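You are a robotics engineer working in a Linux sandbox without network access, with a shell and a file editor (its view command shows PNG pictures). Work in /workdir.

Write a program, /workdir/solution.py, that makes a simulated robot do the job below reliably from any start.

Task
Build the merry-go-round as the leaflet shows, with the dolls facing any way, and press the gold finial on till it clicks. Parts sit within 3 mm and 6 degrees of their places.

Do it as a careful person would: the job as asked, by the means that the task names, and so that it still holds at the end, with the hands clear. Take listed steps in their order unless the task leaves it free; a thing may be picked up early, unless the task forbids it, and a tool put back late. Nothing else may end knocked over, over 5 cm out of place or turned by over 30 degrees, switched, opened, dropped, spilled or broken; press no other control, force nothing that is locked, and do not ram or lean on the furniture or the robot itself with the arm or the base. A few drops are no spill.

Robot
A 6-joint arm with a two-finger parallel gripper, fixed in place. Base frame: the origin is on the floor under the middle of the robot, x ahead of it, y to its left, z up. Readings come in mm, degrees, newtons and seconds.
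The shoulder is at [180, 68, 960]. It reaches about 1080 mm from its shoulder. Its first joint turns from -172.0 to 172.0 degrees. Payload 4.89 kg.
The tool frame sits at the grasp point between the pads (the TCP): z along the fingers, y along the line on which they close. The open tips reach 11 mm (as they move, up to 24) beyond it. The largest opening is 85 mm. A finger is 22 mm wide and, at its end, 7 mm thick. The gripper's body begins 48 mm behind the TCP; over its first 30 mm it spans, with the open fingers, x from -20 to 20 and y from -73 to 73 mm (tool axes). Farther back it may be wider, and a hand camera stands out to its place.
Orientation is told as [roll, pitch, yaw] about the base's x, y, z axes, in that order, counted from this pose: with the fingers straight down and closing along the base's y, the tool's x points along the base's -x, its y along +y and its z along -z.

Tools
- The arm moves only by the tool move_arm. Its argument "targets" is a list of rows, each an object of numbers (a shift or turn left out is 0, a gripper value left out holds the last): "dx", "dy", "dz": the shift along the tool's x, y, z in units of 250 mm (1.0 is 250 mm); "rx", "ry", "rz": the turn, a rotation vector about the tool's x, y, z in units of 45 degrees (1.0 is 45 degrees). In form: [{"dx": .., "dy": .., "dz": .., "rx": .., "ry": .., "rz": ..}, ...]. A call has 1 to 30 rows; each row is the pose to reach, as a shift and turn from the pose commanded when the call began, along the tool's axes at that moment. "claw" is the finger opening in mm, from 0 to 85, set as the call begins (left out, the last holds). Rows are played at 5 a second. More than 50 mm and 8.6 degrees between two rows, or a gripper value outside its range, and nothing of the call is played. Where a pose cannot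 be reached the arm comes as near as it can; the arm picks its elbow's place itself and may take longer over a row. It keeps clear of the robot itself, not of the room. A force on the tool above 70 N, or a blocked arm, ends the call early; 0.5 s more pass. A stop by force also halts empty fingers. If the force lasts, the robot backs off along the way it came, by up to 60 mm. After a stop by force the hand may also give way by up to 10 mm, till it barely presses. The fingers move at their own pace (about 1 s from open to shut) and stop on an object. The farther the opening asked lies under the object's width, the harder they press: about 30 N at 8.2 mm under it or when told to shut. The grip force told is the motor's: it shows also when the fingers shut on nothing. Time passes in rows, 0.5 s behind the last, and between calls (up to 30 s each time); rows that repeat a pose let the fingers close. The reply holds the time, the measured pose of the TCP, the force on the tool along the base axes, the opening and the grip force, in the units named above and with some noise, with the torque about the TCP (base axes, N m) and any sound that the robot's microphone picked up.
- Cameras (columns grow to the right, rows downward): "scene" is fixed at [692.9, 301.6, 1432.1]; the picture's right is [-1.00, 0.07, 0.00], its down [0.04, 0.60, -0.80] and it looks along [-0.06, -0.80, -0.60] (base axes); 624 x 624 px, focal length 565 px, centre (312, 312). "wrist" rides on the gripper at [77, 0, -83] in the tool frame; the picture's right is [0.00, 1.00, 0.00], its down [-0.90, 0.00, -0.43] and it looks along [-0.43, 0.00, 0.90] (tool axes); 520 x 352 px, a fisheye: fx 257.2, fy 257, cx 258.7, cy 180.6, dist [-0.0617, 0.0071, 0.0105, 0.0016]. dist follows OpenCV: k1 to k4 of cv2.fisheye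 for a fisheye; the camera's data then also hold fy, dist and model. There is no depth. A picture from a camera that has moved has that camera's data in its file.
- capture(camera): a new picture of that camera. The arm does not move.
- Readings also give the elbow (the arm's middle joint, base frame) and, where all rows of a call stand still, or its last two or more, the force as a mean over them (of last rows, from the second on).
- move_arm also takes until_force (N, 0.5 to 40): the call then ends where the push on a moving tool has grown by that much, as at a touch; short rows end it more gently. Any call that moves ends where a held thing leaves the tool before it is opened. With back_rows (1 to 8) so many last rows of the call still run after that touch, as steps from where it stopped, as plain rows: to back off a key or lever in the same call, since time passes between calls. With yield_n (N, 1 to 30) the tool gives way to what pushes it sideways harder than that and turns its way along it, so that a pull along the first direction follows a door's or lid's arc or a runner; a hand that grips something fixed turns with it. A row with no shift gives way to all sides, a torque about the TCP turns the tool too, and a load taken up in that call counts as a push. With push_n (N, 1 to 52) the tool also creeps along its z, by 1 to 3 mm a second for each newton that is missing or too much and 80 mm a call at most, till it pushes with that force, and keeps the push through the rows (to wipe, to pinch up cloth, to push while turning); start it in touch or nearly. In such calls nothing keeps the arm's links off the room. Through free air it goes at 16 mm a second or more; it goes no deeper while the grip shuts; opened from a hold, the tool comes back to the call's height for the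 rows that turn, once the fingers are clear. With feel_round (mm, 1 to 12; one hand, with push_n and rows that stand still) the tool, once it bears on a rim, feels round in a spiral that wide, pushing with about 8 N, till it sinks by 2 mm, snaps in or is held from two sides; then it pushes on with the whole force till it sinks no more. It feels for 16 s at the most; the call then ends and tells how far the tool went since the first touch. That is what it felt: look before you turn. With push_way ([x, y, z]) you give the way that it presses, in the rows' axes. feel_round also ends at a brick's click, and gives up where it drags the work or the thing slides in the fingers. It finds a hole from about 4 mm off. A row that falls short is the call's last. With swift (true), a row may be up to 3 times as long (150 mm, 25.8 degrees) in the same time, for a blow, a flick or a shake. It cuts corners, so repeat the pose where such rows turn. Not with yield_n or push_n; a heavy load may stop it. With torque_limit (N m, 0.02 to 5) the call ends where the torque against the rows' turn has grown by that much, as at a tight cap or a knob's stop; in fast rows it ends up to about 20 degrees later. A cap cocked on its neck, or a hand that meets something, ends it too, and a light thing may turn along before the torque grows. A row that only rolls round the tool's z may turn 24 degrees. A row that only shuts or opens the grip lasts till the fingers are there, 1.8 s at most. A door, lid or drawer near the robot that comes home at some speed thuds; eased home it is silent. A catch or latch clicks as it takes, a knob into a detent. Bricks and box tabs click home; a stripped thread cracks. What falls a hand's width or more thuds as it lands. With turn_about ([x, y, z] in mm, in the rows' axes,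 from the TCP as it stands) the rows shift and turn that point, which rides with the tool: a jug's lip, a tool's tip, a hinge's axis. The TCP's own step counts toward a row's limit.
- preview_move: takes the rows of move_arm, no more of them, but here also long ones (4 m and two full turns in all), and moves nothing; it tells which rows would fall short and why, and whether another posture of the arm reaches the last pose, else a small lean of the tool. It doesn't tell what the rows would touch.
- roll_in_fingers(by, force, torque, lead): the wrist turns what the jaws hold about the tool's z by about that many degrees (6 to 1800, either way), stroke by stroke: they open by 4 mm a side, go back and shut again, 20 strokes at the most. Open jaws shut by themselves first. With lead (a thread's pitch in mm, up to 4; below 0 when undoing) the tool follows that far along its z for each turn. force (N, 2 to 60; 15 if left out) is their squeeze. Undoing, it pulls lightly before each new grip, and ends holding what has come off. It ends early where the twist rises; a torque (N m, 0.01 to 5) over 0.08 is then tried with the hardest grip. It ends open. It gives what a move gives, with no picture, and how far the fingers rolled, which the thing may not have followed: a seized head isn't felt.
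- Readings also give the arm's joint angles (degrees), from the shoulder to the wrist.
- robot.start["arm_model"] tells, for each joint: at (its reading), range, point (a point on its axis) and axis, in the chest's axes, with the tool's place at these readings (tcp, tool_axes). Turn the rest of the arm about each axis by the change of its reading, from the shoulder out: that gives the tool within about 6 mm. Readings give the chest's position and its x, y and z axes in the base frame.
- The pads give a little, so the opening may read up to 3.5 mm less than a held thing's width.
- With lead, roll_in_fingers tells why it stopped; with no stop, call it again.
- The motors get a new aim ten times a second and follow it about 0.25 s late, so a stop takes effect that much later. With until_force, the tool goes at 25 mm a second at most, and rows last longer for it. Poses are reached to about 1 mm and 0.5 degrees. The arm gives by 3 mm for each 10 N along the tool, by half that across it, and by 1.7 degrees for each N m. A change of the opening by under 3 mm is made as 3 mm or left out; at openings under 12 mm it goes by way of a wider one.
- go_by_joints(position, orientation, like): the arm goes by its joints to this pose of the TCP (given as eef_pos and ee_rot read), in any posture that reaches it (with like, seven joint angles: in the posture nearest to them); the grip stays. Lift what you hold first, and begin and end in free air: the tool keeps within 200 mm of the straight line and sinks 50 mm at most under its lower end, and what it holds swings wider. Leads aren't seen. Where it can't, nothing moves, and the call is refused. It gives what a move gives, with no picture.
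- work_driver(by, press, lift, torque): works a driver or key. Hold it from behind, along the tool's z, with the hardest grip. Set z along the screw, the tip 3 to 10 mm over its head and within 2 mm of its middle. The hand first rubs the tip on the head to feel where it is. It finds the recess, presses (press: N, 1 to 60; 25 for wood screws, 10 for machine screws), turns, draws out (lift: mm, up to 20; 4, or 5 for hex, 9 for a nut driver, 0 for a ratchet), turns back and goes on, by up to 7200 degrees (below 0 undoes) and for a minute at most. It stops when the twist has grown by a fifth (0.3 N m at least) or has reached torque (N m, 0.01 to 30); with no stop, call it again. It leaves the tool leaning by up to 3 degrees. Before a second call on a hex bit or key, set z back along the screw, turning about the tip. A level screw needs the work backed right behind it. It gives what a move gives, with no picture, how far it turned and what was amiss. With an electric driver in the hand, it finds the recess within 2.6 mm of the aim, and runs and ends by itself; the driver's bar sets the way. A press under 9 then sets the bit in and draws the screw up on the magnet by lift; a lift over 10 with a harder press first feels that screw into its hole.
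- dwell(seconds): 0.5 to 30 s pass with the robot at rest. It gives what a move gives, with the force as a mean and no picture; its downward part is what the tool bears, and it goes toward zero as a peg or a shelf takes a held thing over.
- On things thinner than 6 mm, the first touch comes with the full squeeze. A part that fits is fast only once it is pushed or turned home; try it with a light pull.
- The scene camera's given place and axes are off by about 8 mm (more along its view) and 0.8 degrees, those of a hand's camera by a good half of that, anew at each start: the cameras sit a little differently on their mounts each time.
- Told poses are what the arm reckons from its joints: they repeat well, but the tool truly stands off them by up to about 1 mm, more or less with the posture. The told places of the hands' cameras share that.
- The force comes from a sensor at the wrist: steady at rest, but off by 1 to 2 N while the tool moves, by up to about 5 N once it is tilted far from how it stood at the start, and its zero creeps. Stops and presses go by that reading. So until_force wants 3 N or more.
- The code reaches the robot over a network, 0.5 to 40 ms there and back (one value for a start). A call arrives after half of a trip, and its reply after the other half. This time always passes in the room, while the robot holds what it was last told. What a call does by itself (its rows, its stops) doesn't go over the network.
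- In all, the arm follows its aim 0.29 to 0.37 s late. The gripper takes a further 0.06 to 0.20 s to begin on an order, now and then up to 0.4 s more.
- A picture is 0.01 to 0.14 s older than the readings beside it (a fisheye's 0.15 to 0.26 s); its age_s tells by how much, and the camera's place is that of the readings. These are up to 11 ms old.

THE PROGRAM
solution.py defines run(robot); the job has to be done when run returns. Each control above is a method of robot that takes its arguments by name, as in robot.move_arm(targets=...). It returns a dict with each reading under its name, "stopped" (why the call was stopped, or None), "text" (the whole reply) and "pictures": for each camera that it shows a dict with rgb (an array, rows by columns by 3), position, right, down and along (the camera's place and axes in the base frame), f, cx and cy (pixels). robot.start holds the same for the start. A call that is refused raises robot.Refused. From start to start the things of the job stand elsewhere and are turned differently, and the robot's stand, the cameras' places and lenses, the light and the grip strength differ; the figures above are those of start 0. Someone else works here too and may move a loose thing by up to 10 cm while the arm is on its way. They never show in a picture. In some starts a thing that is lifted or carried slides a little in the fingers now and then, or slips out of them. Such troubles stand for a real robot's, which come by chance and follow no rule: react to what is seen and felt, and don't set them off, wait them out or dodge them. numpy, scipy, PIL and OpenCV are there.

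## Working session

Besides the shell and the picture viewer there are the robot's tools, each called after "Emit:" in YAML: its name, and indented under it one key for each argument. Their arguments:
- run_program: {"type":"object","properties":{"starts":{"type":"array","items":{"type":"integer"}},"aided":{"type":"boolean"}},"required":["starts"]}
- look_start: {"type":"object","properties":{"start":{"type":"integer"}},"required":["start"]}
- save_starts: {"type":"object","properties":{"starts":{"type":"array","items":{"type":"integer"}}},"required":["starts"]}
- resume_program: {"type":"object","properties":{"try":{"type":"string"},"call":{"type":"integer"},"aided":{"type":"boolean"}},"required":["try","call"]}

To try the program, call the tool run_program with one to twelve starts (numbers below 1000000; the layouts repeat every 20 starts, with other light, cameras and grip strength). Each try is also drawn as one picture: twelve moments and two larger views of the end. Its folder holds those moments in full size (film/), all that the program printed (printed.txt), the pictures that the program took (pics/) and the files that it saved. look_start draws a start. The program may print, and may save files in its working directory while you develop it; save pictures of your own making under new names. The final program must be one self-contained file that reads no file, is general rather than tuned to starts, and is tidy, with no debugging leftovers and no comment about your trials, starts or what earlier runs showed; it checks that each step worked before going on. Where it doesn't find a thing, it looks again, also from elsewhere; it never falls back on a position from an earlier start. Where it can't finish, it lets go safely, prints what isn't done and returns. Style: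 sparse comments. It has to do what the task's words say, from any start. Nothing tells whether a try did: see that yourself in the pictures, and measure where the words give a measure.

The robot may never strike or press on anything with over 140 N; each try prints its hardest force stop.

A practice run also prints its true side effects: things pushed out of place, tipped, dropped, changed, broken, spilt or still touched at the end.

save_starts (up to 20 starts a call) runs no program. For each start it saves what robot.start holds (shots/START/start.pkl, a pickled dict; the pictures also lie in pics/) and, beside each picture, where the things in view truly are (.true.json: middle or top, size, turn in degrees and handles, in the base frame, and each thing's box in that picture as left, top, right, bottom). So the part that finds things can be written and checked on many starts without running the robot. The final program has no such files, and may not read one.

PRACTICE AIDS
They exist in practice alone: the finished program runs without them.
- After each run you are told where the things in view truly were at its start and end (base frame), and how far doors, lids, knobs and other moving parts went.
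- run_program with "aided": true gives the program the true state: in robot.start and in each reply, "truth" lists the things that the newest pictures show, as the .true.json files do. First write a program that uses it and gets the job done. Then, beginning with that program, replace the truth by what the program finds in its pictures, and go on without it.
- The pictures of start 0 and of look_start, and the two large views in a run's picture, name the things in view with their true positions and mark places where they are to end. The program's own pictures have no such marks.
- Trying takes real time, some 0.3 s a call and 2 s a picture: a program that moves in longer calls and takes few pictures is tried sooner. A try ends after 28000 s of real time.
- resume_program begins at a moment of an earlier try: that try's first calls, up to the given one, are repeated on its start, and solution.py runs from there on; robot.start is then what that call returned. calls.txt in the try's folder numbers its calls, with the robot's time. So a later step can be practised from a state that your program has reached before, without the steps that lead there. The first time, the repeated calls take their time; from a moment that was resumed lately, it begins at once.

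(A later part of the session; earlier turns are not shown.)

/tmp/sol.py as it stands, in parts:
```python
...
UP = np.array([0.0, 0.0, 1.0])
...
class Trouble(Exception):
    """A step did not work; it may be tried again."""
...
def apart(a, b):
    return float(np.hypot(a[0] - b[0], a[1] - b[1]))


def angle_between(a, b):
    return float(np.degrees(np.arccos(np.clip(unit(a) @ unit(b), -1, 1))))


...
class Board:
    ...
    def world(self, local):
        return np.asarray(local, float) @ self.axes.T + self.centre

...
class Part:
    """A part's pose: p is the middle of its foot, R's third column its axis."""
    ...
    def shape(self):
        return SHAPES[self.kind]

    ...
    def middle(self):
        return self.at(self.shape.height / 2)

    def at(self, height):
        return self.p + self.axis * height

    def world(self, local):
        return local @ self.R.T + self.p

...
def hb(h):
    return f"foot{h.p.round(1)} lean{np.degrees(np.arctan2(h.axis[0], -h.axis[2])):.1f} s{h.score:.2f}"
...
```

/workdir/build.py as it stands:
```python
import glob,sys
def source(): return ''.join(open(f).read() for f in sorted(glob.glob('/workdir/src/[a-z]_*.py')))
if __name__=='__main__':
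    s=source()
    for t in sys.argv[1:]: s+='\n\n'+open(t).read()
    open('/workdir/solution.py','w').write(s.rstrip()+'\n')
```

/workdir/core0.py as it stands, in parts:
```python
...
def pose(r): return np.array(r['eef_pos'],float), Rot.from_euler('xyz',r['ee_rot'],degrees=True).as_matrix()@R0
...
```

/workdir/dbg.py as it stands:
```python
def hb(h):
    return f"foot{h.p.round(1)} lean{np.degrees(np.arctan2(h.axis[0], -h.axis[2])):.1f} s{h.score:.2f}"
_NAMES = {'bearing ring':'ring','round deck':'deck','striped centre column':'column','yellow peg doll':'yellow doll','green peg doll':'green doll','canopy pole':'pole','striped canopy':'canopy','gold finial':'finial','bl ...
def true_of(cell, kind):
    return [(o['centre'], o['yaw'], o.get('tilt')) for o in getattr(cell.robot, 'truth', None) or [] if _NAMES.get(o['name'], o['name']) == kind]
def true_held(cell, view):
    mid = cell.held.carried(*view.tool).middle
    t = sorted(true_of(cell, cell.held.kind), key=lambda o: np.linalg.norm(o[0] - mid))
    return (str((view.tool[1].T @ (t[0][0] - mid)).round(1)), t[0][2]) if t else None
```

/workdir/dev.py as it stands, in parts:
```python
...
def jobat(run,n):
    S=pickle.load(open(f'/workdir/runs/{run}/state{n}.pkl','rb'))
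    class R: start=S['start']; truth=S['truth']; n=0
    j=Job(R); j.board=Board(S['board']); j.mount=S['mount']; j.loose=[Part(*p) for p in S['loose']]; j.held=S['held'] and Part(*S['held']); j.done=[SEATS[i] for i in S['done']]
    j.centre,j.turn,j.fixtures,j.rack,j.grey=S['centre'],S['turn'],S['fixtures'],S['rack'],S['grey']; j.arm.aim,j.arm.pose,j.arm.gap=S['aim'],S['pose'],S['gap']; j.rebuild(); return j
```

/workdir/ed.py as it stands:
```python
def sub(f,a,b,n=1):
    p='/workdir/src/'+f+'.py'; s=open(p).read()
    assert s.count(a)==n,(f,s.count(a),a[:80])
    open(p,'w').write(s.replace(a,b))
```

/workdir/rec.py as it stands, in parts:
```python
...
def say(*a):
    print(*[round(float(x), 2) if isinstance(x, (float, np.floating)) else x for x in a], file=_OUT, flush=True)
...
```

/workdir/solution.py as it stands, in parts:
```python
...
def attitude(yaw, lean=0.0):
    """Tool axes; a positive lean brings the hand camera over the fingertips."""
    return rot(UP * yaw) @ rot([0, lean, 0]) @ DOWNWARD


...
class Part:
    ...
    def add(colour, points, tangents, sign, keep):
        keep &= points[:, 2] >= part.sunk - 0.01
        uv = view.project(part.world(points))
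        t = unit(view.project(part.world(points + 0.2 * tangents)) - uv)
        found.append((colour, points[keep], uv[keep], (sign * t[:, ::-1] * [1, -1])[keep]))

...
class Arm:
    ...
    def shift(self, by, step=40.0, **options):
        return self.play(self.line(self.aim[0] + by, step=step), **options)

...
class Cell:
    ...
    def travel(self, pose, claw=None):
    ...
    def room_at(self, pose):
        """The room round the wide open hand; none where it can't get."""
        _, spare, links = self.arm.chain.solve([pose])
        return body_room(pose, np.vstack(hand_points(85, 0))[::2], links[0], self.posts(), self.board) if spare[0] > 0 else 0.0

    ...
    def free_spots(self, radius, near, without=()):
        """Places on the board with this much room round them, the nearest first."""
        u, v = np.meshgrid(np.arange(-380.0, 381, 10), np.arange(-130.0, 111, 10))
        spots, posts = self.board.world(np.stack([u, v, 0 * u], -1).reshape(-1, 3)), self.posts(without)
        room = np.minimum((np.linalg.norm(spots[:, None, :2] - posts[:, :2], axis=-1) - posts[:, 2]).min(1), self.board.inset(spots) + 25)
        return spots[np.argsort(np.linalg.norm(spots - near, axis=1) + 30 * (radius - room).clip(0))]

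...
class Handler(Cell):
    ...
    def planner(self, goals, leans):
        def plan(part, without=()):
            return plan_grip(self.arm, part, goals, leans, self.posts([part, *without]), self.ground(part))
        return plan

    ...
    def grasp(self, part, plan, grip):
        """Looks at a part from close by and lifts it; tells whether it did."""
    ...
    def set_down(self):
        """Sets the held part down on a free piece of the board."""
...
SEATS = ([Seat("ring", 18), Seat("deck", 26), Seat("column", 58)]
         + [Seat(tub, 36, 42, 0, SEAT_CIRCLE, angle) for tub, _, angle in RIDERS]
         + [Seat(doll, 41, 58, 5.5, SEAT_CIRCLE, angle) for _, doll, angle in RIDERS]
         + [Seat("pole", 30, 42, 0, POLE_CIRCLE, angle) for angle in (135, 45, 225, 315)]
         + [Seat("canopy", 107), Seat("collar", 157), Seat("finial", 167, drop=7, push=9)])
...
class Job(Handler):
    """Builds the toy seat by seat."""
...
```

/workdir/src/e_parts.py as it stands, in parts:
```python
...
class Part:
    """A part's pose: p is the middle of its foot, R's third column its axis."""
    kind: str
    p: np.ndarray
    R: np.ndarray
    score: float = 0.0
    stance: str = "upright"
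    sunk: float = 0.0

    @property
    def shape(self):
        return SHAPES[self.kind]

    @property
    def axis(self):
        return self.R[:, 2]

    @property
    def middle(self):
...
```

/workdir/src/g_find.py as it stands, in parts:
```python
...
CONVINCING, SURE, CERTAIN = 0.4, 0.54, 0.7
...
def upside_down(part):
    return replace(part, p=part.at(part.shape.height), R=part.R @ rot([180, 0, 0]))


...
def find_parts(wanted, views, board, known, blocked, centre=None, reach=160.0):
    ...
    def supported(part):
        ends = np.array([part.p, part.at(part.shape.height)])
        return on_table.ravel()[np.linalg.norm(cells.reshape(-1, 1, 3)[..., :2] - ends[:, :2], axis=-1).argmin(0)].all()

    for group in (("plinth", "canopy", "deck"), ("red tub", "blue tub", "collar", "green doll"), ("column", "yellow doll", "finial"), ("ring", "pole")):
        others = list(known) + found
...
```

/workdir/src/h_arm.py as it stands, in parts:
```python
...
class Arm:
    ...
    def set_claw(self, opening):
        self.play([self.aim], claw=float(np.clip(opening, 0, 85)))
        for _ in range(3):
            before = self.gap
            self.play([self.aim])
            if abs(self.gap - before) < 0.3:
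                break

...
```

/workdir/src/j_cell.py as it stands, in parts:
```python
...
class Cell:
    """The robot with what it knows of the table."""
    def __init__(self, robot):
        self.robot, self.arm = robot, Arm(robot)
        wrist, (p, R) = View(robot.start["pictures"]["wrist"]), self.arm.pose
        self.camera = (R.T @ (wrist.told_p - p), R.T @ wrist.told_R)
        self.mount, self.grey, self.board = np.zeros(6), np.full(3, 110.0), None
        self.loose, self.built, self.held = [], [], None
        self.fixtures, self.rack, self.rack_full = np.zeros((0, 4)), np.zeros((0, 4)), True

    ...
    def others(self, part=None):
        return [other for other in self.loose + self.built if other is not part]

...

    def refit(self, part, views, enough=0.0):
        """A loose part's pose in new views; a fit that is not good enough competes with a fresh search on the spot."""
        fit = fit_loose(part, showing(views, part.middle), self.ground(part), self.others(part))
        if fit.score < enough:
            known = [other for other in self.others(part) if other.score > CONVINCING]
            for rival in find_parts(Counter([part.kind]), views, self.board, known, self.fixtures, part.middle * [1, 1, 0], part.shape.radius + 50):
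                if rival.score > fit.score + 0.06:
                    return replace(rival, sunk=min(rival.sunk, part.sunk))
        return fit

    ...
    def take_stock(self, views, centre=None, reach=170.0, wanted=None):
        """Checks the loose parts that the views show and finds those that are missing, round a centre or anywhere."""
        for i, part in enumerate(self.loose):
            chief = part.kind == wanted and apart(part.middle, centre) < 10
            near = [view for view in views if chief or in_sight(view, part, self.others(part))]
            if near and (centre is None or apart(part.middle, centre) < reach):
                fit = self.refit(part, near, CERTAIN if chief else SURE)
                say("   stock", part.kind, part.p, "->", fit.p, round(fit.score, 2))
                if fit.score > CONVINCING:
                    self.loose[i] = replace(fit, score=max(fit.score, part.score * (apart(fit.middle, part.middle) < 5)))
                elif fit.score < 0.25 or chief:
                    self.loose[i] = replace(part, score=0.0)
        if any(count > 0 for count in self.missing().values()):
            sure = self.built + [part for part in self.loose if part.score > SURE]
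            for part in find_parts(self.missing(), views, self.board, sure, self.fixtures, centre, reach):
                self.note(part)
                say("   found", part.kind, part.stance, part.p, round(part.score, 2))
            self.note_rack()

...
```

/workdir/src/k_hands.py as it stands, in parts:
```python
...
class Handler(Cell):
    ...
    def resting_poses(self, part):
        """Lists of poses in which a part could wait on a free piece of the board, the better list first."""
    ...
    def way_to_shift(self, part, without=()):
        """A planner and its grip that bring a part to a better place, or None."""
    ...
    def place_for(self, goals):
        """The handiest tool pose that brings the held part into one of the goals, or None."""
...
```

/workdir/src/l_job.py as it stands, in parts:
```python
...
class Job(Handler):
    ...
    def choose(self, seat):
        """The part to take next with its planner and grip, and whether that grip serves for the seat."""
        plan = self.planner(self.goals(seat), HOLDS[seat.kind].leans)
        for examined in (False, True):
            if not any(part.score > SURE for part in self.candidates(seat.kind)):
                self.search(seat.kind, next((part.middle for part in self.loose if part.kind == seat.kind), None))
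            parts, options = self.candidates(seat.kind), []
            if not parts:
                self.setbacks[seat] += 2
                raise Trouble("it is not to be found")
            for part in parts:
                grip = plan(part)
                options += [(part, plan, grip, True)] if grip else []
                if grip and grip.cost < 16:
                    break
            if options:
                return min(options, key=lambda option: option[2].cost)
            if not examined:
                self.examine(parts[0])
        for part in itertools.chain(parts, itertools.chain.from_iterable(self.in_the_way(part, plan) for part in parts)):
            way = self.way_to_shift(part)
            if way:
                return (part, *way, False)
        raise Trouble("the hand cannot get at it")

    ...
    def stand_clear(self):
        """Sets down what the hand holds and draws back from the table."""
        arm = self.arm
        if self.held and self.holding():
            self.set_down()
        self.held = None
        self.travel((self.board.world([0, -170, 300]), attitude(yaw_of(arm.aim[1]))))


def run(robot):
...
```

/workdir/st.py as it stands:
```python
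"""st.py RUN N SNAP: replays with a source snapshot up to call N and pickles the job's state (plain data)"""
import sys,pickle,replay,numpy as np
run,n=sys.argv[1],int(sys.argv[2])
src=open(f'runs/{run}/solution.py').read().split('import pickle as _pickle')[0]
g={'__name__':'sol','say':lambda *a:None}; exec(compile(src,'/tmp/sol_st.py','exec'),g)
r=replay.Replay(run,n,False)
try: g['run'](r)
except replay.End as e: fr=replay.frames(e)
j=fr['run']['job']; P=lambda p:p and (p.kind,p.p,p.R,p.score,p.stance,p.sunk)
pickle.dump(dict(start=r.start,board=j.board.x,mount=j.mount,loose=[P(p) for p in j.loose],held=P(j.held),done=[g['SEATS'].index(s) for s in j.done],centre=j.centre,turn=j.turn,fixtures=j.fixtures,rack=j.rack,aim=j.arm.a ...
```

View /workdir/v/ph.png

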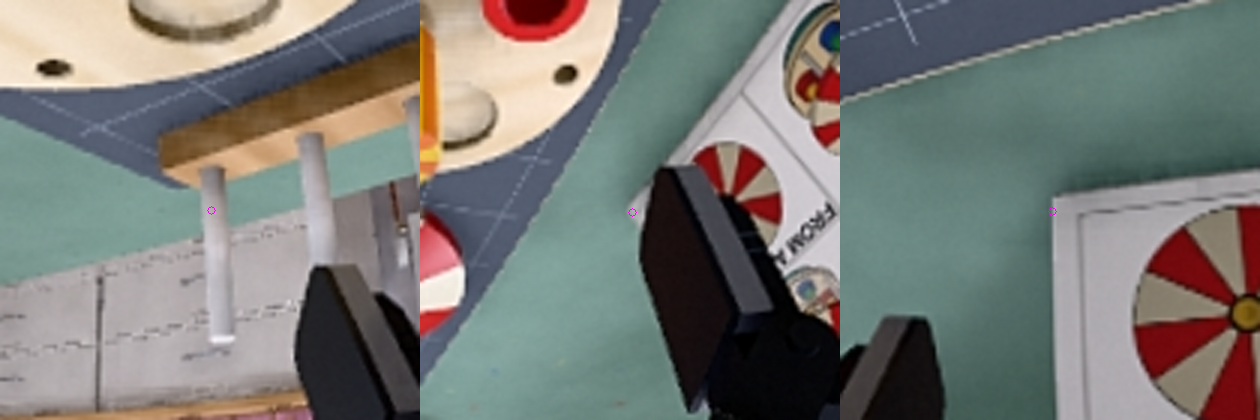

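```bash
cd /workdir; cat > /tmp/e3.py <<'E'
from ed import sub
sub("e_parts", '''    sunk: float = 0.0

''', '''    sunk: float = 0.0
    misses: int = 0

''')
sub("g_find", '''        ends = np.array([part.p, part.at(part.shape.height)])
        return on_table.ravel()[np.linalg.norm(cells.reshape(-1, 1, 3)[..., :2] - ends[:, :2], axis=-1).argmin(0)].all()
''', '''        ends = np.array([part.p, part.at(part.shape.height)])
        nearest = np.linalg.norm(cells.reshape(-1, 1, 3)[..., :2] - ends[:, :2], axis=-1).argmin(0)
        return on_table.ravel()[nearest].all() and (np.linalg.norm(blocked[:, :2] - part.middle[:2], axis=1) > blocked[:, 2]).all()
''')
sub("j_cell", "self.loose, self.built, self.held = [], [], None", "self.loose, self.built, self.illusions, self.held = [], [], [], None")
sub("j_cell", "for other in self.loose + self.built if other is not part]", "for other in self.loose + self.built + self.illusions if other is not part]")
sub("j_cell", '''    def refit(self, part, views, enough=0.0):
        """A loose part's pose in new views; a fit that is not good enough competes with a fresh search on the spot."""
''', '''    def doubt(self, part):
        """Notes that the hand had no luck with a find; the second time, a weak one counts as an illusion."""
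        part.misses += 1
        if part.misses > 1 and part.score < CERTAIN:
            self.loose.remove(part)
            self.illusions.append(part)

    def refit(self, part, views, chief=False):
        """A loose part's pose in new views; a poor fit competes with a fresh search on the spot."""
''')
sub("j_cell", "        if fit.score < enough:\n", "        if fit.score < (CERTAIN if chief else SURE):\n")
sub("j_cell", "if rival.score > fit.score + 0.06:", "if rival.score > (fit.score + 0.06 if chief else CERTAIN):")
sub("j_cell", "return replace(rival, sunk=min(rival.sunk, part.sunk))", "return replace(rival, sunk=min(rival.sunk, part.sunk), misses=part.misses)")
sub("j_cell", "fit = self.refit(part, near, CERTAIN if chief else SURE)", "fit = self.refit(part, near, chief)")
sub("j_cell", "                if fit.score > CONVINCING:\n", "                if fit.score > (CONVINCING if chief or part.score <= SURE else SURE):\n")
sub("j_cell", "sure = self.built + [part for part in self.loose if part.score > SURE]", "sure = self.built + self.illusions + [part for part in self.loose if part.score > SURE]")
sub("k_hands", """            self.held = None
            arm.set_claw(grip.opening)
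""", """            self.held = None
            self.doubt(part)
            arm.set_claw(grip.opening)
""")
sub("l_job", """                self.setbacks[seat] += 2
""", """                self.illusions = []
                self.setbacks[seat] += 2
""")
sub("l_job", """        raise Trouble("the hand cannot get at it")""", """        self.doubt(parts[0])
        raise Trouble("the hand cannot get at it")""")
E
./py /tmp/e3.py
./py st.py 019_start49 130; cat > /tmp/t1.py <<'E'
from dev import *
j=jobat('019_start49',130)
tub=[p for p in j.loose if p.kind=='blue tub'][0]
for u,v in((0,-100),(-200,-60),(250,-100),(-150,60),(330,-130)):
    j2=jobat('019_start49',130); j2.loose=[p for p in j2.loose if apart(p.middle,j2.board.world([u,v,0]))>p.shape.radius+45]
    t=upside_down(Part('blue tub',j2.board.world([u,v,0]),np.eye(3),0.8)); j2.loose.append(t); t0=time.time()
    w=j2.way_to_shift(t); print(u,v,w and (hb(w[1].held),round(w[1].cost,1),round(angle_between(w[1].pose[1][:,2],-UP))),round(time.time()-t0,1))
    if w:
        j2.loose.remove(t); j2.held=w[1].held; j2.arm.aim=j2.arm.pose=w[1].pose
        print('   rest',[bool(j2.place_for(g)) for g in j2.resting_poses(t)])
E
./py /tmp/t1.py
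```

```text
ring: it has slid in the fingers
0 -100 ('foot[5.7 0.  9.9] lean-125.0 s0.80', np.float64(27.5), 55) 2.4
   rest [False, True]
-200 -60 ('foot[5.7 0.  9.9] lean-125.0 s0.80', np.float64(29.0), 55) 2.2
   rest [False, True]
250 -100 ('foot[ 5.7 -0.   9.9] lean-125.0 s0.80', np.float64(29.9), 55) 2.3
   rest [False, True]
-150 60 ('foot[ 5.7 -0.   9.9] lean-125.0 s0.80', np.float64(32.5), 55) 3.6
   rest [False, True]
330 -130 ('foot[5.7 0.  9.9] lean-125.0 s0.80', np.float64(29.6), 55) 2.0
   rest [False, True]
```

```bash
cd /workdir; cat > x7.py <<'E'
_run7 = run
def run(robot):
    k = int(abs(robot.start["eef_pos"][0]) * 10) % 4
    did = set()
    insert = Job.insert
    def insert7(self, seat):
        arm = self.arm
        if seat == SEATS[3 + k] and seat not in did:
            did.add(seat)
            self.set_down()
            part = self.loose[-1]
            plan = self.planner(self.resting_poses(part)[0], (-56, -50, -45))
            grip = plan(part)
            say("TEST flip", bool(grip))
            if grip and self.grasp(part, plan, grip):
                spot = self.free_spots(80, self.board.world([-200, -40, 0]))[0]
                for height in (44, 52, 60):
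                    poses = [(spot + UP * height, attitude(yaw, 80)) for yaw in range(0, 360, 15)]
                    poses = [pose for pose in poses if self.room_at(pose) > 5 and self.room_at((pose[0] + UP * 80, pose[1])) > 5]
                    if poses:
                        break
                pose = max(poses, key=self.room_at)
                self.travel((pose[0] + UP * 60, pose[1]))
                arm.shift(-UP * 60, step=6, until_force=8)
                arm.set_claw(70)
            raise Trouble("TEST flipped")
        return insert(self, seat)
    Job.insert = insert7
    _run7(robot)
E
python3 build.py dbg.py x7.py rec.py; cp solution.py snap/020.py
```

```text
(no output)
```

Emit:
run_program:
  starts: [60,81,82,85,87,89,93,99]
  aided: true

```text
start 60: the program ran to its end; ended at 366 s after 206 calls; force stops 0; side effects: merry tub3 is still touched; picture: runs/020_start60/film.png
truly, at the start (base frame, mm): bearing ring middle [490.0, -858.0, 752.0], turned 162.0 degrees; round deck middle [841.0, -354.0, 764.0], turned -135.0 degrees; striped centre column middle [274.0, -746.0, 768.0], turned -176.0 degrees; red tub middle [691.0, -210.0, 759.0], turned 145.0 degrees; yellow peg doll middle [389.0, -621.0, 776.0], turned -158.0 degrees; canopy pole middle [902.0, -194.0, 790.0], turned -135.0 degrees; blue tub middle [774.0, -187.0, 759.0], turned -135.0 degrees; green peg doll middle [471.0, -495.0, 776.0], turned -152.0 degrees; canopy pole middle [933.0, -226.0, 790.0], turned -135.0 degrees; red tub middle [742.0, -267.0, 759.0], turned 126.0 degrees; yellow peg doll middle [458.0, -567.0, 776.0], turned -150.0 degrees; canopy pole middle [965.0, -258.0, 790.0], turned -135.0 degrees; blue tub middle [528.0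, -433.0, 759.0], turned -92.0 degrees; green peg doll middle [417.0, -771.0, 776.0], turned -27.0 degrees; canopy pole middle [997.0, -290.0, 790.0], turned -135.0 degrees; striped canopy middle [513.0, -682.0, 773.0], turned -135.0 degrees
truly, at the end (base frame, mm): round deck middle [672.0, -510.0, 790.0], turned -135.0 degrees; striped centre column middle [672.0, -510.0, 834.0], turned -136.0 degrees; red tub middle [632.0, -550.0, 795.0], turned 120.0 degrees; yellow peg doll middle [389.0, -621.0, 776.0], turned -158.0 degrees; canopy pole middle [902.0, -194.0, 790.0], turned -135.0 degrees; blue tub middle [774.0, -187.0, 759.0], turned -135.0 degrees; green peg doll middle [471.0, -495.0, 776.0], turned -152.0 degrees; canopy pole middle [933.0, -226.0, 790.0], turned -135.0 degrees; red tub middle [711.0, -470.0, 795.0], turned 131.0 degrees; yellow peg doll middle [458.0, -567.0, 776.0], turned -150.0 degrees; canopy pole middle [965.0, -258.0, 790.0], turned -135.0 degrees; blue tub middle [567.0, -460.0, 831.0], turned -87.0 degrees; green peg doll middle [417.0, -771.0, 776.0], turned -27.0 degrees; canopy pole middle [997.0, -290.0, 790.0], turned -135.0 degrees; striped canopy middle [513.0, -682.0, 773.0], turned -135.0 degrees; blue collar middle [380.0, -742.0, 753.0], turned 113.0 degrees
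 File "solution.py", line 2113, in run
    try: _run(r)
         ~~~~^^^
  File "solution.py", line 2079, in run
    _run7(robot)
    ~~~~~^^^^^^^
  File "solution.py", line 2028, in run
    job.build()
    ~~~~~~~~~^^
  File "solution.py", line 2006, in build
    (self.press_from_above if seat in self.done else self.fill)(seat)
    ~~~~~~~~~~~~~~~~~~~~~~~~~~~~~~~~~~~~~~~~~~~~~~~~~~~~~~~~~~~^^^^^^
  File "solution.py", line 1911, in fill
    held = self.insert(seat)
  File "solution.py", line 2072, in insert7
    pose = max(poses, key=self.room_at)
ValueError: max() iterable argument is empty

start 81: the program ran to its end; ended at 882 s after 533 calls; force stops 0; side effects: none; picture: runs/020_start81/film.png
truly, at the start (base frame, mm): bearing ring middle [239.0, -789.0, 752.0], turned -121.0 degrees; round deck middle [692.0, -328.0, 764.0], turned -59.0 degrees; striped centre column middle [153.0, -598.0, 776.0], turned -14.0 degrees; red tub middle [598.0, -120.0, 756.0], turned -47.0 degrees; yellow peg doll middle [369.0, -475.0, 776.0], turned 74.0 degrees; canopy pole middle [760.0, -194.0, 790.0], turned -135.0 degrees; blue tub middle [633.0, -187.0, 759.0], turned -135.0 degrees; green peg doll middle [391.0, -426.0, 776.0], turned 0.0 degrees; canopy pole middle [792.0, -226.0, 790.0], turned -135.0 degrees; red tub middle [580.0, -240.0, 759.0], turned -135.0 degrees; yellow peg doll middle [246.0, -595.0, 776.0], turned -115.0 degrees; canopy pole middle [824.0, -258.0, 790.0], turned -135.0 degrees; blue tub middle [462.0, -385.0, 759.0], turned -27.0 degrees; green peg doll middle [142.0, -696.0, 776.0], turned 45.0 degrees; canopy pole middle [856.0, -290.0, 790.0], turned -135.0 degrees; striped canopy middle [371.0, -682.0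, 773.0], turned -135.0 degrees
truly, at the end (base frame, mm): round deck middle [531.0, -509.0, 790.0], turned -135.0 degrees; blue tub middle [491.0, -470.0, 795.0], turned 120.0 degrees; red tub middle [571.0, -469.0, 795.0], turned -20.0 degrees; canopy pole middle [530.0, -433.0, 820.0], turned 170.0 degrees; striped canopy middle [530.0, -509.0, 880.0], turned -135.0 degrees; blue collar middle [531.0, -509.0, 910.0], turned -16.0 degrees; gold finial middle [530.0, -509.0, 933.0], turned -99.0 degrees; grey project board middle [499.0, -477.0, 752.0], turned -135.0 degrees
blue tub: TEST flipped
The merry-go-round is built.

start 82: the program ran to its end; ended at 340 s after 180 calls; force stops 0; side effects: merry tub3 is still touched; picture: runs/020_start82/film.png
truly, at the start (base frame, mm): bearing ring middle [272.0, -866.0, 752.0], turned -135.0 degrees; round deck middle [650.0, -415.0, 764.0], turned -24.0 degrees; striped centre column middle [219.0, -789.0, 776.0], turned -43.0 degrees; red tub middle [857.0, -276.0, 755.0], turned 86.0 degrees; yellow peg doll middle [351.0, -525.0, 776.0], turned 4.0 degrees; canopy pole middle [725.0, -230.0, 790.0], turned -135.0 degrees; blue tub middle [597.0, -223.0, 759.0], turned -135.0 degrees; green peg doll middle [413.0, -461.0, 776.0], turned 32.0 degrees; canopy pole middle [757.0, -262.0, 790.0], turned -135.0 degrees; red tub middle [568.0, -279.0, 759.0], turned 129.0 degrees; yellow peg doll middle [204.0, -675.0, 776.0], turned 85.0 degrees; canopy pole middle [788.0, -294.0, 790.0], turned -135.0 degrees; blue tub middle [461.0, -372.0, 759.0], turned -22.0 degrees; green peg doll middle [81.0, -664.0, 776.0], turned 78.0 degrees; canopy pole middle [820.0, -325.0, 790.0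], turned -135.0 degrees; striped canopy middle [336.0, -718.0, 773.0], turned -135.0 degrees
truly, at the end (base frame, mm): round deck middle [495.0, -545.0, 790.0], turned -45.0 degrees; striped centre column middle [495.0, -545.0, 834.0], turned -15.0 degrees; red tub middle [534.0, -505.0, 795.0], turned 53.0 degrees; yellow peg doll middle [351.0, -525.0, 776.0], turned 4.0 degrees; canopy pole middle [725.0, -230.0, 790.0], turned -135.0 degrees; blue tub middle [597.0, -223.0, 759.0], turned -135.0 degrees; green peg doll middle [413.0, -461.0, 776.0], turned 32.0 degrees; canopy pole middle [757.0, -262.0, 790.0], turned -135.0 degrees; red tub middle [456.0, -585.0, 795.0], turned 103.0 degrees; yellow peg doll middle [204.0, -675.0, 776.0], turned 85.0 degrees; canopy pole middle [788.0, -294.0, 790.0], turned -135.0 degrees; blue tub middle [472.0, -410.0, 831.0], turned 42.0 degrees; green peg doll middle [81.0, -664.0, 776.0], turned 78.0 degrees; canopy pole middle [820.0, -325.0, 790.0], turned -135.0 degrees; striped canopy middle [336.0, -718.0, 773.0], turned -135.0 degrees; blue collar middle [59.0, -713.0, 753.0], turned -150.0 degrees
 File "solution.py", line 2113, in run
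    try: _run(r)
         ~~~~^^^
  File "solution.py", line 2079, in run
    _run7(robot)
    ~~~~~^^^^^^^
  File "solution.py", line 2028, in run
    job.build()
    ~~~~~~~~~^^
  File "solution.py", line 2006, in build
    (self.press_from_above if seat in self.done else self.fill)(seat)
    ~~~~~~~~~~~~~~~~~~~~~~~~~~~~~~~~~~~~~~~~~~~~~~~~~~~~~~~~~~~^^^^^^
  File "solution.py", line 1911, in fill
    held = self.insert(seat)
  File "solution.py", line 2072, in insert7
    pose = max(poses, key=self.room_at)
ValueError: max() iterable argument is empty

start 85: the program ran to its end; ended at 253 s after 127 calls; force stops 0; side effects: merry tub0 is still touched; picture: runs/020_start85/film.png
truly, at the start (base frame, mm): bearing ring middle [378.0, -902.0, 752.0], turned -135.0 degrees; round deck middle [771.0, -424.0, 764.0], turned -135.0 degrees; striped centre column middle [208.0, -685.0, 776.0], turned 54.0 degrees; red tub middle [615.0, -263.0, 759.0], turned -101.0 degrees; yellow peg doll middle [633.0, -687.0, 776.0], turned -1.0 degrees; canopy pole middle [831.0, -265.0, 790.0], turned -135.0 degrees; blue tub middle [720.0, -239.0, 759.0], turned 125.0 degrees; green peg doll middle [535.0, -687.0, 776.0], turned 6.0 degrees; canopy pole middle [863.0, -297.0, 790.0], turned -135.0 degrees; red tub middle [662.0, -335.0, 759.0], turned 106.0 degrees; yellow peg doll middle [360.0, -669.0, 776.0], turned -81.0 degrees; canopy pole middle [894.0, -329.0, 790.0], turned -135.0 degrees; blue tub middle [549.0, -415.0, 759.0], turned 28.0 degrees; green peg doll middle [282.0, -712.0, 776.0], turned -11.0 degrees; canopy pole middle [926.0, -361.0, 790.0], turned -135.0 degrees; striped canopy middle [440.0, -772.0, 773.0], turned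 133.0 degrees
truly, at the end (base frame, mm): round deck middle [601.0, -579.0, 790.0], turned -135.0 degrees; striped centre column middle [601.0, -579.0, 834.0], turned 104.0 degrees; red tub middle [660.0, -428.0, 830.0], turned -102.0 degrees; yellow peg doll middle [633.0, -687.0, 776.0], turned -1.0 degrees; canopy pole middle [831.0, -265.0, 790.0], turned -135.0 degrees; blue tub middle [720.0, -239.0, 759.0], turned 125.0 degrees; green peg doll middle [535.0, -687.0, 776.0], turned 6.0 degrees; canopy pole middle [863.0, -297.0, 790.0], turned -135.0 degrees; red tub middle [662.0, -335.0, 759.0], turned 106.0 degrees; yellow peg doll middle [360.0, -669.0, 776.0], turned -81.0 degrees; canopy pole middle [894.0, -329.0, 790.0], turned -135.0 degrees; blue tub middle [549.0, -415.0, 759.0], turned 28.0 degrees; green peg doll middle [282.0, -712.0, 776.0], turned -11.0 degrees; canopy pole middle [926.0, -361.0, 790.0], turned -135.0 degrees; striped canopy middle [440.0, -772.0, 773.0], turned 133.0 degrees; blue collar middle [247.0, -807.0, 753.0], turned -168.0 degrees
 File "solution.py", line 2113, in run
    try: _run(r)
         ~~~~^^^
  File "solution.py", line 2079, in run
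    _run7(robot)
    ~~~~~^^^^^^^
  File "solution.py", line 2028, in run
    job.build()
    ~~~~~~~~~^^
  File "solution.py", line 2006, in build
    (self.press_from_above if seat in self.done else self.fill)(seat)
    ~~~~~~~~~~~~~~~~~~~~~~~~~~~~~~~~~~~~~~~~~~~~~~~~~~~~~~~~~~~^^^^^^
  File "solution.py", line 1911, in fill
    held = self.insert(seat)
  File "solution.py", line 2072, in insert7
    pose = max(poses, key=self.room_at)
ValueError: max() iterable argument is empty

start 87: the program ran to its end; ended at 250 s after 128 calls; force stops 0; side effects: merry tub2 is still touched; picture: runs/020_start87/film.png
truly, at the start (base frame, mm): bearing ring middle [254.0, -555.0, 752.0], turned 41.0 degrees; round deck middle [822.0, -325.0, 764.0], turned -41.0 degrees; striped centre column middle [343.0, -691.0, 776.0], turned 57.0 degrees; red tub middle [813.0, -40.0, 759.0], turned -56.0 degrees; yellow peg doll middle [571.0, -352.0, 776.0], turned -148.0 degrees; canopy pole middle [902.0, -124.0, 790.0], turned -135.0 degrees; blue tub middle [755.0, -141.0, 759.0], turned 2.0 degrees; green peg doll middle [506.0, -442.0, 776.0], turned 162.0 degrees; canopy pole middle [933.0, -156.0, 790.0], turned -135.0 degrees; red tub middle [735.0, -213.0, 759.0], turned 134.0 degrees; yellow peg doll middle [365.0, -543.0, 776.0], turned 44.0 degrees; canopy pole middle [965.0, -187.0, 790.0], turned -135.0 degrees; blue tub middle [668.0, -250.0, 759.0], turned -179.0 degrees; green peg doll middle [321.0, -563.0, 776.0], turned -135.0 degrees; canopy pole middle [997.0, -219.0, 790.0], turned -135.0 degrees; striped canopy middle [532.0, -632.0, 773.0], turned -50.0 degrees
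truly, at the end (base frame, mm): round deck middle [671.0, -439.0, 790.0], turned -45.0 degrees; striped centre column middle [671.0, -438.0, 834.0], turned 104.0 degrees; red tub middle [813.0, -40.0, 759.0], turned -56.0 degrees; yellow peg doll middle [571.0, -352.0, 776.0], turned -148.0 degrees; canopy pole middle [902.0, -124.0, 790.0], turned -135.0 degrees; blue tub middle [755.0, -141.0, 759.0], turned 2.0 degrees; green peg doll middle [506.0, -442.0, 776.0], turned 162.0 degrees; canopy pole middle [933.0, -156.0, 790.0], turned -135.0 degrees; red tub middle [754.0, -293.0, 831.0], turned 124.0 degrees; yellow peg doll middle [365.0, -543.0, 776.0], turned 44.0 degrees; canopy pole middle [965.0, -187.0, 790.0], turned -135.0 degrees; blue tub middle [668.0, -250.0, 759.0], turned -179.0 degrees; green peg doll middle [321.0, -563.0, 776.0], turned -135.0 degrees; canopy pole middle [997.0, -219.0, 790.0], turned -135.0 degrees; striped canopy middle [532.0, -632.0, 773.0], turned -50.0 degrees; blue collar middle [353.0, -598.0, 753.0], turned -55.0 degrees
 File "solution.py", line 2113, in run
    try: _run(r)
         ~~~~^^^
  File "solution.py", line 2079, in run
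    _run7(robot)
    ~~~~~^^^^^^^
  File "solution.py", line 2028, in run
    job.build()
    ~~~~~~~~~^^
  File "solution.py", line 2006, in build
    (self.press_from_above if seat in self.done else self.fill)(seat)
    ~~~~~~~~~~~~~~~~~~~~~~~~~~~~~~~~~~~~~~~~~~~~~~~~~~~~~~~~~~~^^^^^^
  File "solution.py", line 1911, in fill
    held = self.insert(seat)
  File "solution.py", line 2072, in insert7
    pose = max(poses, key=self.room_at)
ValueError: max() iterable argument is empty

start 89: the program ran to its end; ended at 388 s after 221 calls; force stops 0; side effects: merry tub1 is still touched; picture: runs/020_start89/film.png
truly, at the start (base frame, mm): bearing ring middle [173.0, -773.0, 749.0], turned 51.0 degrees; round deck middle [710.0, -366.0, 764.0], turned -42.0 degrees; striped centre column middle [218.0, -675.0, 776.0], turned -147.0 degrees; red tub middle [726.0, -135.0, 759.0], turned -72.0 degrees; yellow peg doll middle [327.0, -559.0, 776.0], turned -133.0 degrees; canopy pole middle [760.0, -194.0, 790.0], turned -135.0 degrees; blue tub middle [665.0, -210.0, 759.0], turned -141.0 degrees; green peg doll middle [281.0, -576.0, 776.0], turned 55.0 degrees; canopy pole middle [792.0, -226.0, 790.0], turned -135.0 degrees; red tub middle [580.0, -240.0, 759.0], turned -135.0 degrees; yellow peg doll middle [443.0, -420.0, 776.0], turned -146.0 degrees; canopy pole middle [824.0, -258.0, 790.0], turned -135.0 degrees; blue tub middle [508.0, -346.0, 759.0], turned 178.0 degrees; green peg doll middle [267.0, -742.0, 776.0], turned 171.0 degrees; canopy pole middle [856.0, -290.0, 790.0], turned -135.0 degrees; striped canopy middle [401.0, -663.0, 773.0], turned 140.0 degrees
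truly, at the end (base frame, mm): round deck middle [530.0, -509.0, 790.0], turned -45.0 degrees; striped centre column middle [530.0, -509.0, 834.0], turned -75.0 degrees; red tub middle [569.0, -469.0, 795.0], turned -107.0 degrees; yellow peg doll middle [327.0, -559.0, 776.0], turned -133.0 degrees; canopy pole middle [760.0, -194.0, 790.0], turned -135.0 degrees; blue tub middle [560.0, -327.0, 831.0], turned -161.0 degrees; green peg doll middle [281.0, -576.0, 776.0], turned 55.0 degrees; canopy pole middle [792.0, -226.0, 790.0], turned -135.0 degrees; red tub middle [490.0, -548.0, 795.0], turned -160.0 degrees; yellow peg doll middle [443.0, -420.0, 776.0], turned -146.0 degrees; canopy pole middle [824.0, -258.0, 790.0], turned -135.0 degrees; blue tub middle [569.0, -549.0, 795.0], turned 92.0 degrees; green peg doll middle [267.0, -742.0, 776.0], turned 171.0 degrees; canopy pole middle [856.0, -290.0, 790.0], turned -135.0 degrees; striped canopy middle [401.0, -663.0, 773.0], turned 140.0 degrees; blue collar middle [112.0, -637.0, 753.0], turned 135.0 degrees
 File "solution.py", line 2113, in run
    try: _run(r)
         ~~~~^^^
  File "solution.py", line 2079, in run
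    _run7(robot)
    ~~~~~^^^^^^^
  File "solution.py", line 2028, in run
    job.build()
    ~~~~~~~~~^^
  File "solution.py", line 2006, in build
    (self.press_from_above if seat in self.done else self.fill)(seat)
    ~~~~~~~~~~~~~~~~~~~~~~~~~~~~~~~~~~~~~~~~~~~~~~~~~~~~~~~~~~~^^^^^^
  File "solution.py", line 1911, in fill
    held = self.insert(seat)
  File "solution.py", line 2072, in insert7
    pose = max(poses, key=self.room_at)
ValueError: max() iterable argument is empty

start 93: the program ran to its end; ended at 446 s after 246 calls; force stops 0; side effects: merry tub1 is still touched; picture: runs/020_start93/film.png
truly, at the start (base frame, mm): bearing ring middle [344.0, -870.0, 752.0], turned 136.0 degrees; round deck middle [687.0, -375.0, 764.0], turned 48.0 degrees; striped centre column middle [220.0, -794.0, 776.0], turned -16.0 degrees; red tub middle [746.0, -105.0, 757.0], turned 154.0 degrees; yellow peg doll middle [380.0, -449.0, 776.0], turned 19.0 degrees; canopy pole middle [760.0, -194.0, 790.0], turned -135.0 degrees; blue tub middle [655.0, -202.0, 759.0], turned 20.0 degrees; green peg doll middle [596.0, -593.0, 776.0], turned 17.0 degrees; canopy pole middle [792.0, -226.0, 790.0], turned -135.0 degrees; red tub middle [613.0, -255.0, 759.0], turned -112.0 degrees; yellow peg doll middle [310.0, -552.0, 776.0], turned 87.0 degrees; canopy pole middle [824.0, -258.0, 790.0], turned -135.0 degrees; blue tub middle [525.0, -344.0, 759.0], turned -13.0 degrees; green peg doll middle [141.0, -720.0, 776.0], turned 141.0 degrees; canopy pole middle [856.0, -290.0, 790.0], turned -135.0 degrees; striped canopy middle [371.0, -682.0, 773.0], turned -135.0 degrees
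truly, at the end (base frame, mm): round deck middle [530.0, -509.0, 790.0], turned 44.0 degrees; striped centre column middle [530.0, -509.0, 834.0], turned -15.0 degrees; red tub middle [569.0, -470.0, 795.0], turned 119.0 degrees; yellow peg doll middle [380.0, -449.0, 776.0], turned 19.0 degrees; canopy pole middle [760.0, -194.0, 790.0], turned -135.0 degrees; blue tub middle [560.0, -327.0, 831.0], turned 14.0 degrees; green peg doll middle [596.0, -593.0, 776.0], turned 17.0 degrees; canopy pole middle [792.0, -226.0, 790.0], turned -135.0 degrees; red tub middle [490.0, -549.0, 795.0], turned 114.0 degrees; yellow peg doll middle [310.0, -552.0, 776.0], turned 87.0 degrees; canopy pole middle [824.0, -258.0, 790.0], turned -135.0 degrees; blue tub middle [569.0, -549.0, 795.0], turned -30.0 degrees; green peg doll middle [141.0, -720.0, 776.0], turned 141.0 degrees; canopy pole middle [856.0, -290.0, 790.0], turned -135.0 degrees; striped canopy middle [371.0, -682.0, 773.0], turned -135.0 degrees; blue collar middle [272.0, -763.0, 753.0], turned -103.0 degrees
red tub: a move was stopped in row 7: the held thing left the tool; the commanded pose is now the measured one
blue tub: a move was stopped in row 8: the held thing left the tool; the commanded pose is now the measured one
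 File "solution.py", line 2113, in run
    try: _run(r)
         ~~~~^^^
  File "solution.py", line 2079, in run
    _run7(robot)
    ~~~~~^^^^^^^
  File "solution.py", line 2028, in run
    job.build()
    ~~~~~~~~~^^
  File "solution.py", line 2006, in build
    (self.press_from_above if seat in self.done else self.fill)(seat)
    ~~~~~~~~~~~~~~~~~~~~~~~~~~~~~~~~~~~~~~~~~~~~~~~~~~~~~~~~~~~^^^^^^
  File "solution.py", line 1911, in fill
    held = self.insert(seat)
  File "solution.py", line 2072, in insert7
    pose = max(poses, key=self.room_at)
ValueError: max() iterable argument is empty

start 99: the program ran to its end; ended at 2482 s after 1748 calls; force stops 0; side effects: none; picture: runs/020_start99/film.png
truly, at the start (base frame, mm): bearing ring middle [339.0, -774.0, 752.0], turned 3.0 degrees; round deck middle [700.0, -283.0, 764.0], turned -135.0 degrees; striped centre column middle [194.0, -561.0, 776.0], turned 79.0 degrees; red tub middle [675.0, -25.0, 759.0], turned -162.0 degrees; yellow peg doll middle [368.0, -368.0, 776.0], turned -52.0 degrees; canopy pole middle [760.0, -124.0, 790.0], turned -135.0 degrees; blue tub middle [633.0, -117.0, 759.0], turned -135.0 degrees; green peg doll middle [362.0, -420.0, 776.0], turned 10.0 degrees; canopy pole middle [792.0, -156.0, 790.0], turned -135.0 degrees; red tub middle [566.0, -200.0, 759.0], turned -105.0 degrees; yellow peg doll middle [310.0, -471.0, 776.0], turned -160.0 degrees; canopy pole middle [824.0, -188.0, 790.0], turned -135.0 degrees; blue tub middle [422.0, -344.0, 759.0], turned -1.0 degrees; green peg doll middle [102.0, -572.0, 776.0], turned -162.0 degrees; canopy pole middle [856.0, -219.0, 790.0], turned -135.0 degrees; striped canopy middle [371.0, -612.0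, 773.0], turned -135.0 degrees
truly, at the end (base frame, mm): round deck middle [531.0, -439.0, 790.0], turned -131.0 degrees; striped centre column middle [531.0, -440.0, 834.0], turned 49.0 degrees; red tub middle [568.0, -397.0, 795.0], turned 137.0 degrees; yellow peg doll middle [494.0, -481.0, 817.0], turned -45.0 degrees; canopy pole middle [760.0, -124.0, 790.0], turned -135.0 degrees; blue tub middle [573.0, -476.0, 795.0], turned -146.0 degrees; green peg doll middle [573.0, -476.0, 817.0], turned 38.0 degrees; canopy pole middle [792.0, -156.0, 790.0], turned -135.0 degrees; red tub middle [494.0, -481.0, 795.0], turned -126.0 degrees; yellow peg doll middle [567.0, -397.0, 817.0], turned -131.0 degrees; canopy pole middle [824.0, -188.0, 790.0], turned -135.0 degrees; blue tub middle [490.0, -403.0, 795.0], turned -108.0 degrees; green peg doll middle [378.0, -373.0, 776.0], turned -142.0 degrees; canopy pole middle [856.0, -220.0, 790.0], turned -135.0 degrees; striped canopy middle [371.0, -612.0, 773.0], turned -135.0 degrees; blue collar middle [194.0, -655.0, 753.0], turned 13.0 degrees
blue tub: TEST flipped
green doll: it does not go home
green doll: it does not go home
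green doll: it does not go home
green doll: it does not go home
green doll: it does not go home
green doll: it does not go home
green doll: it does not go home
green doll: it does not go home
Stopped: the green doll could not be fitted.
Not done: green doll, pole, pole, pole, pole, canopy, collar, finial.
```

```bash
cd /workdir
for s in 81 99; do echo "== $s"; grep -n -E "^(=====|TROUBLE|TEST|  spin|SLID|pick blue|sits blue|   found|   stock blue)" runs/020_start$s/trace.txt | cut -c1-150 | sed -n 6,40p; done
```

```text
== 81
180:   stock blue tub [ 632.29 -187.43  747.84] -> [ 632.73 -187.58  747.68] 0.82
211:===== Seat(kind='red tub', foot=36, entry=42, drop=0, radius=56.0, angle=180, push=4.0) 147
214:   stock blue tub [ 632.73 -187.58  747.68] -> [ 632.35 -188.1   747.71] 0.7
246:===== Seat(kind='blue tub', foot=36, entry=42, drop=0, radius=56.0, angle=90, push=4.0) 171
250:   stock blue tub [ 461.04 -385.08  747.96] -> [ 461.54 -385.2   747.71] 0.8
253:pick blue tub upright [ 461.54 -385.2   747.71] s 0.8 cost 12.46 foot[-2.   0.  31.3] lean0.0 s0.80
282:sits blue tub 90 s 0.81 off [-0.6  0.  -0.4] tilt 0.04 turn 
283:===== Seat(kind='blue tub', foot=36, entry=42, drop=0, radius=56.0, angle=270, push=4.0) 196
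286:   stock blue tub [ 632.35 -188.1   747.71] -> [ 632.83 -187.16  747.68] 0.78
287:pick blue tub upright [ 632.83 -187.16  747.68] s 0.86 cost 8.62 foot[-2.  -0.  31.3] lean0.0 s0.86
303:TEST flip True
306:   stock blue tub [ 546.42 -313.73  748.03] -> [ 546.34 -314.23  747.85] 0.62
307:pick blue tub upright [ 546.34 -314.23  747.85] s 1.0 cost 8.24 foot[17.5  0.  28.7] lean-45.0 s1.00
319:TROUBLE blue tub TEST flipped
326:   found blue tub upright [ 654.12 -263.64  747.8 ] 0.79
327:===== Seat(kind='blue tub', foot=36, entry=42, drop=0, radius=56.0, angle=270, push=4.0) 227
330:   stock blue tub [ 654.12 -263.64  747.8 ] -> [ 654.11 -264.08  747.81] 0.8
331:pick blue tub upright [ 654.11 -264.08  747.81] s 0.8 cost 6.99 foot[-2.  -0.  31.3] lean-0.0 s0.80
360:sits blue tub 270 s 0.74 off [ 0.19 -0.3  -0.24] tilt 0.05 turn 
361:===== Seat(kind='yellow doll', foot=41, entry=58, drop=5.5, radius=56.0, angle=0, push=4.0) 251
393:===== Seat(kind='yellow doll', foot=41, entry=58, drop=5.5, radius=56.0, angle=180, push=4.0) 272
429:===== Seat(kind='green doll', foot=41, entry=58, drop=5.5, radius=56.0, angle=90, push=4.0) 296
463:===== Seat(kind='green doll', foot=41, entry=58, drop=5.5, radius=56.0, angle=270, push=4.0) 320
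497:===== Seat(kind='pole', foot=30, entry=42, drop=0, radius=76.0, angle=135, push=4.0) 342
532:===== Seat(kind='pole', foot=30, entry=42, drop=0, radius=76.0, angle=45, push=4.0) 366
584:===== Seat(kind='pole', foot=30, entry=42, drop=0, radius=76.0, angle=225, push=4.0) 402
619:===== Seat(kind='pole', foot=30, entry=42, drop=0, radius=76.0, angle=315, push=4.0) 426
664:sits blue tub 90 s 0.74 off [-0.25  0.33 -0.75] tilt 0.1 turn 
665:sits blue tub 270 s 0.78 off [ 0.09 -0.3  -0.29] tilt 0.12 turn 
674:===== Seat(kind='canopy', foot=107, entry=178.0, drop=0.0, radius=0.0, angle=0.0, push=4.0) 456
710:===== Seat(kind='collar', foot=157, entry=178.0, drop=0.0, radius=0.0, angle=0.0, push=4.0) 482
745:===== Seat(kind='finial', foot=167, entry=178.0, drop=7, radius=0.0, angle=0.0, push=9) 506
== 99
192:===== Seat(kind='red tub', foot=36, entry=42, drop=0, radius=56.0, angle=180, push=4.0) 136
195:   stock blue tub [ 633.16 -117.24  747.67] -> [ 631.9  -117.17  747.7 ] 0.78
225:===== Seat(kind='blue tub', foot=36, entry=42, drop=0, radius=56.0, angle=90, push=4.0) 158
229:   stock blue tub [ 422.16 -344.33  748.29] -> [ 421.79 -344.4   747.68] 0.75
231:pick blue tub upright [ 421.79 -344.4   747.68] s 0.8 cost 9.63 foot[-2.  -0.  31.3] lean-0.0 s0.80
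247:TEST flip True
251:   stock blue tub [ 428.08 -308.38  747.89] -> [ 429.38 -308.7   747.81] 0.79
252:pick blue tub upright [ 429.38 -308.7   747.81] s 1.0 cost 9.4 foot[17.5 -0.  28.7] lean-45.0 s1.00
264:TROUBLE blue tub TEST flipped
268:   stock blue tub [ 631.9  -117.17  747.7 ] -> [ 632.89 -117.06  747.72] 0.78
272:   found blue tub lying [ 596.59 -219.27  768.06] 0.8
273:===== Seat(kind='blue tub', foot=36, entry=42, drop=0, radius=56.0, angle=90, push=4.0) 190
276:   stock blue tub [ 632.89 -117.06  747.72] -> [ 632.95 -116.97  747.62] 0.81
277:pick blue tub upright [ 632.95 -116.97  747.62] s 0.83 cost 7.16 foot[-2.   0.  31.3] lean-0.0 s0.83
306:sits blue tub 90 s 0.74 off [-0.29 -0.46 -0.07] tilt 0.07 turn 
307:===== Seat(kind='blue tub', foot=36, entry=42, drop=0, radius=56.0, angle=270, push=4.0) 214
311:   stock blue tub [ 596.59 -219.27  768.06] -> [ 596.82 -218.21  768.12] 0.49
312:pick blue tub lying [ 596.82 -218.21  768.12] s 0.8 cost 16.84 foot[-17.5   0.   28.7] lean45.0 s0.80
341:sits blue tub 270 s 0.54 off [-0.46 -0.14 -0.09] tilt 0.1 turn 
342:===== Seat(kind='yellow doll', foot=41, entry=58, drop=5.5, radius=56.0, angle=0, push=4.0) 239
377:===== Seat(kind='yellow doll', foot=41, entry=58, drop=5.5, radius=56.0, angle=180, push=4.0) 263
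412:===== Seat(kind='green doll', foot=41, entry=58, drop=5.5, radius=56.0, angle=90, push=4.0) 287
446:===== Seat(kind='green doll', foot=41, entry=58, drop=5.5, radius=56.0, angle=270, push=4.0) 311
676:TROUBLE green doll it does not go home
696:sits blue tub 90 s 0.68 off [ 0.02 -0.09 -0.53] tilt 0.16 turn 
697:sits blue tub 270 s 0.41 off [ 0.85 -0.37 -0.41] tilt 1.52 turn 
702:===== Seat(kind='green doll', foot=41, entry=58, drop=5.5, radius=56.0, angle=270, push=4.0) 492
936:TROUBLE green doll it does not go home
956:sits blue tub 90 s 0.71 off [-0.35 -0.18 -0.09] tilt 0.32 turn 
957:sits blue tub 270 s 0.43 off [ 0.77 -0.45 -0.48] tilt 1.13 turn 
962:===== Seat(kind='green doll', foot=41, entry=58, drop=5.5, radius=56.0, angle=270, push=4.0) 678
1191:TROUBLE green doll it does not go home
1213:sits blue tub 90 s 0.71 off [ 0.06 -0.06 -0.29] tilt 0.1 turn 
1214:sits blue tub 270 s 0.41 off [ 0.91 -0.35 -0.68] tilt 0.29 turn 
1219:===== Seat(kind='green doll', foot=41, entry=58, drop=5.5, radius=56.0, angle=270, push=4.0) 861
```

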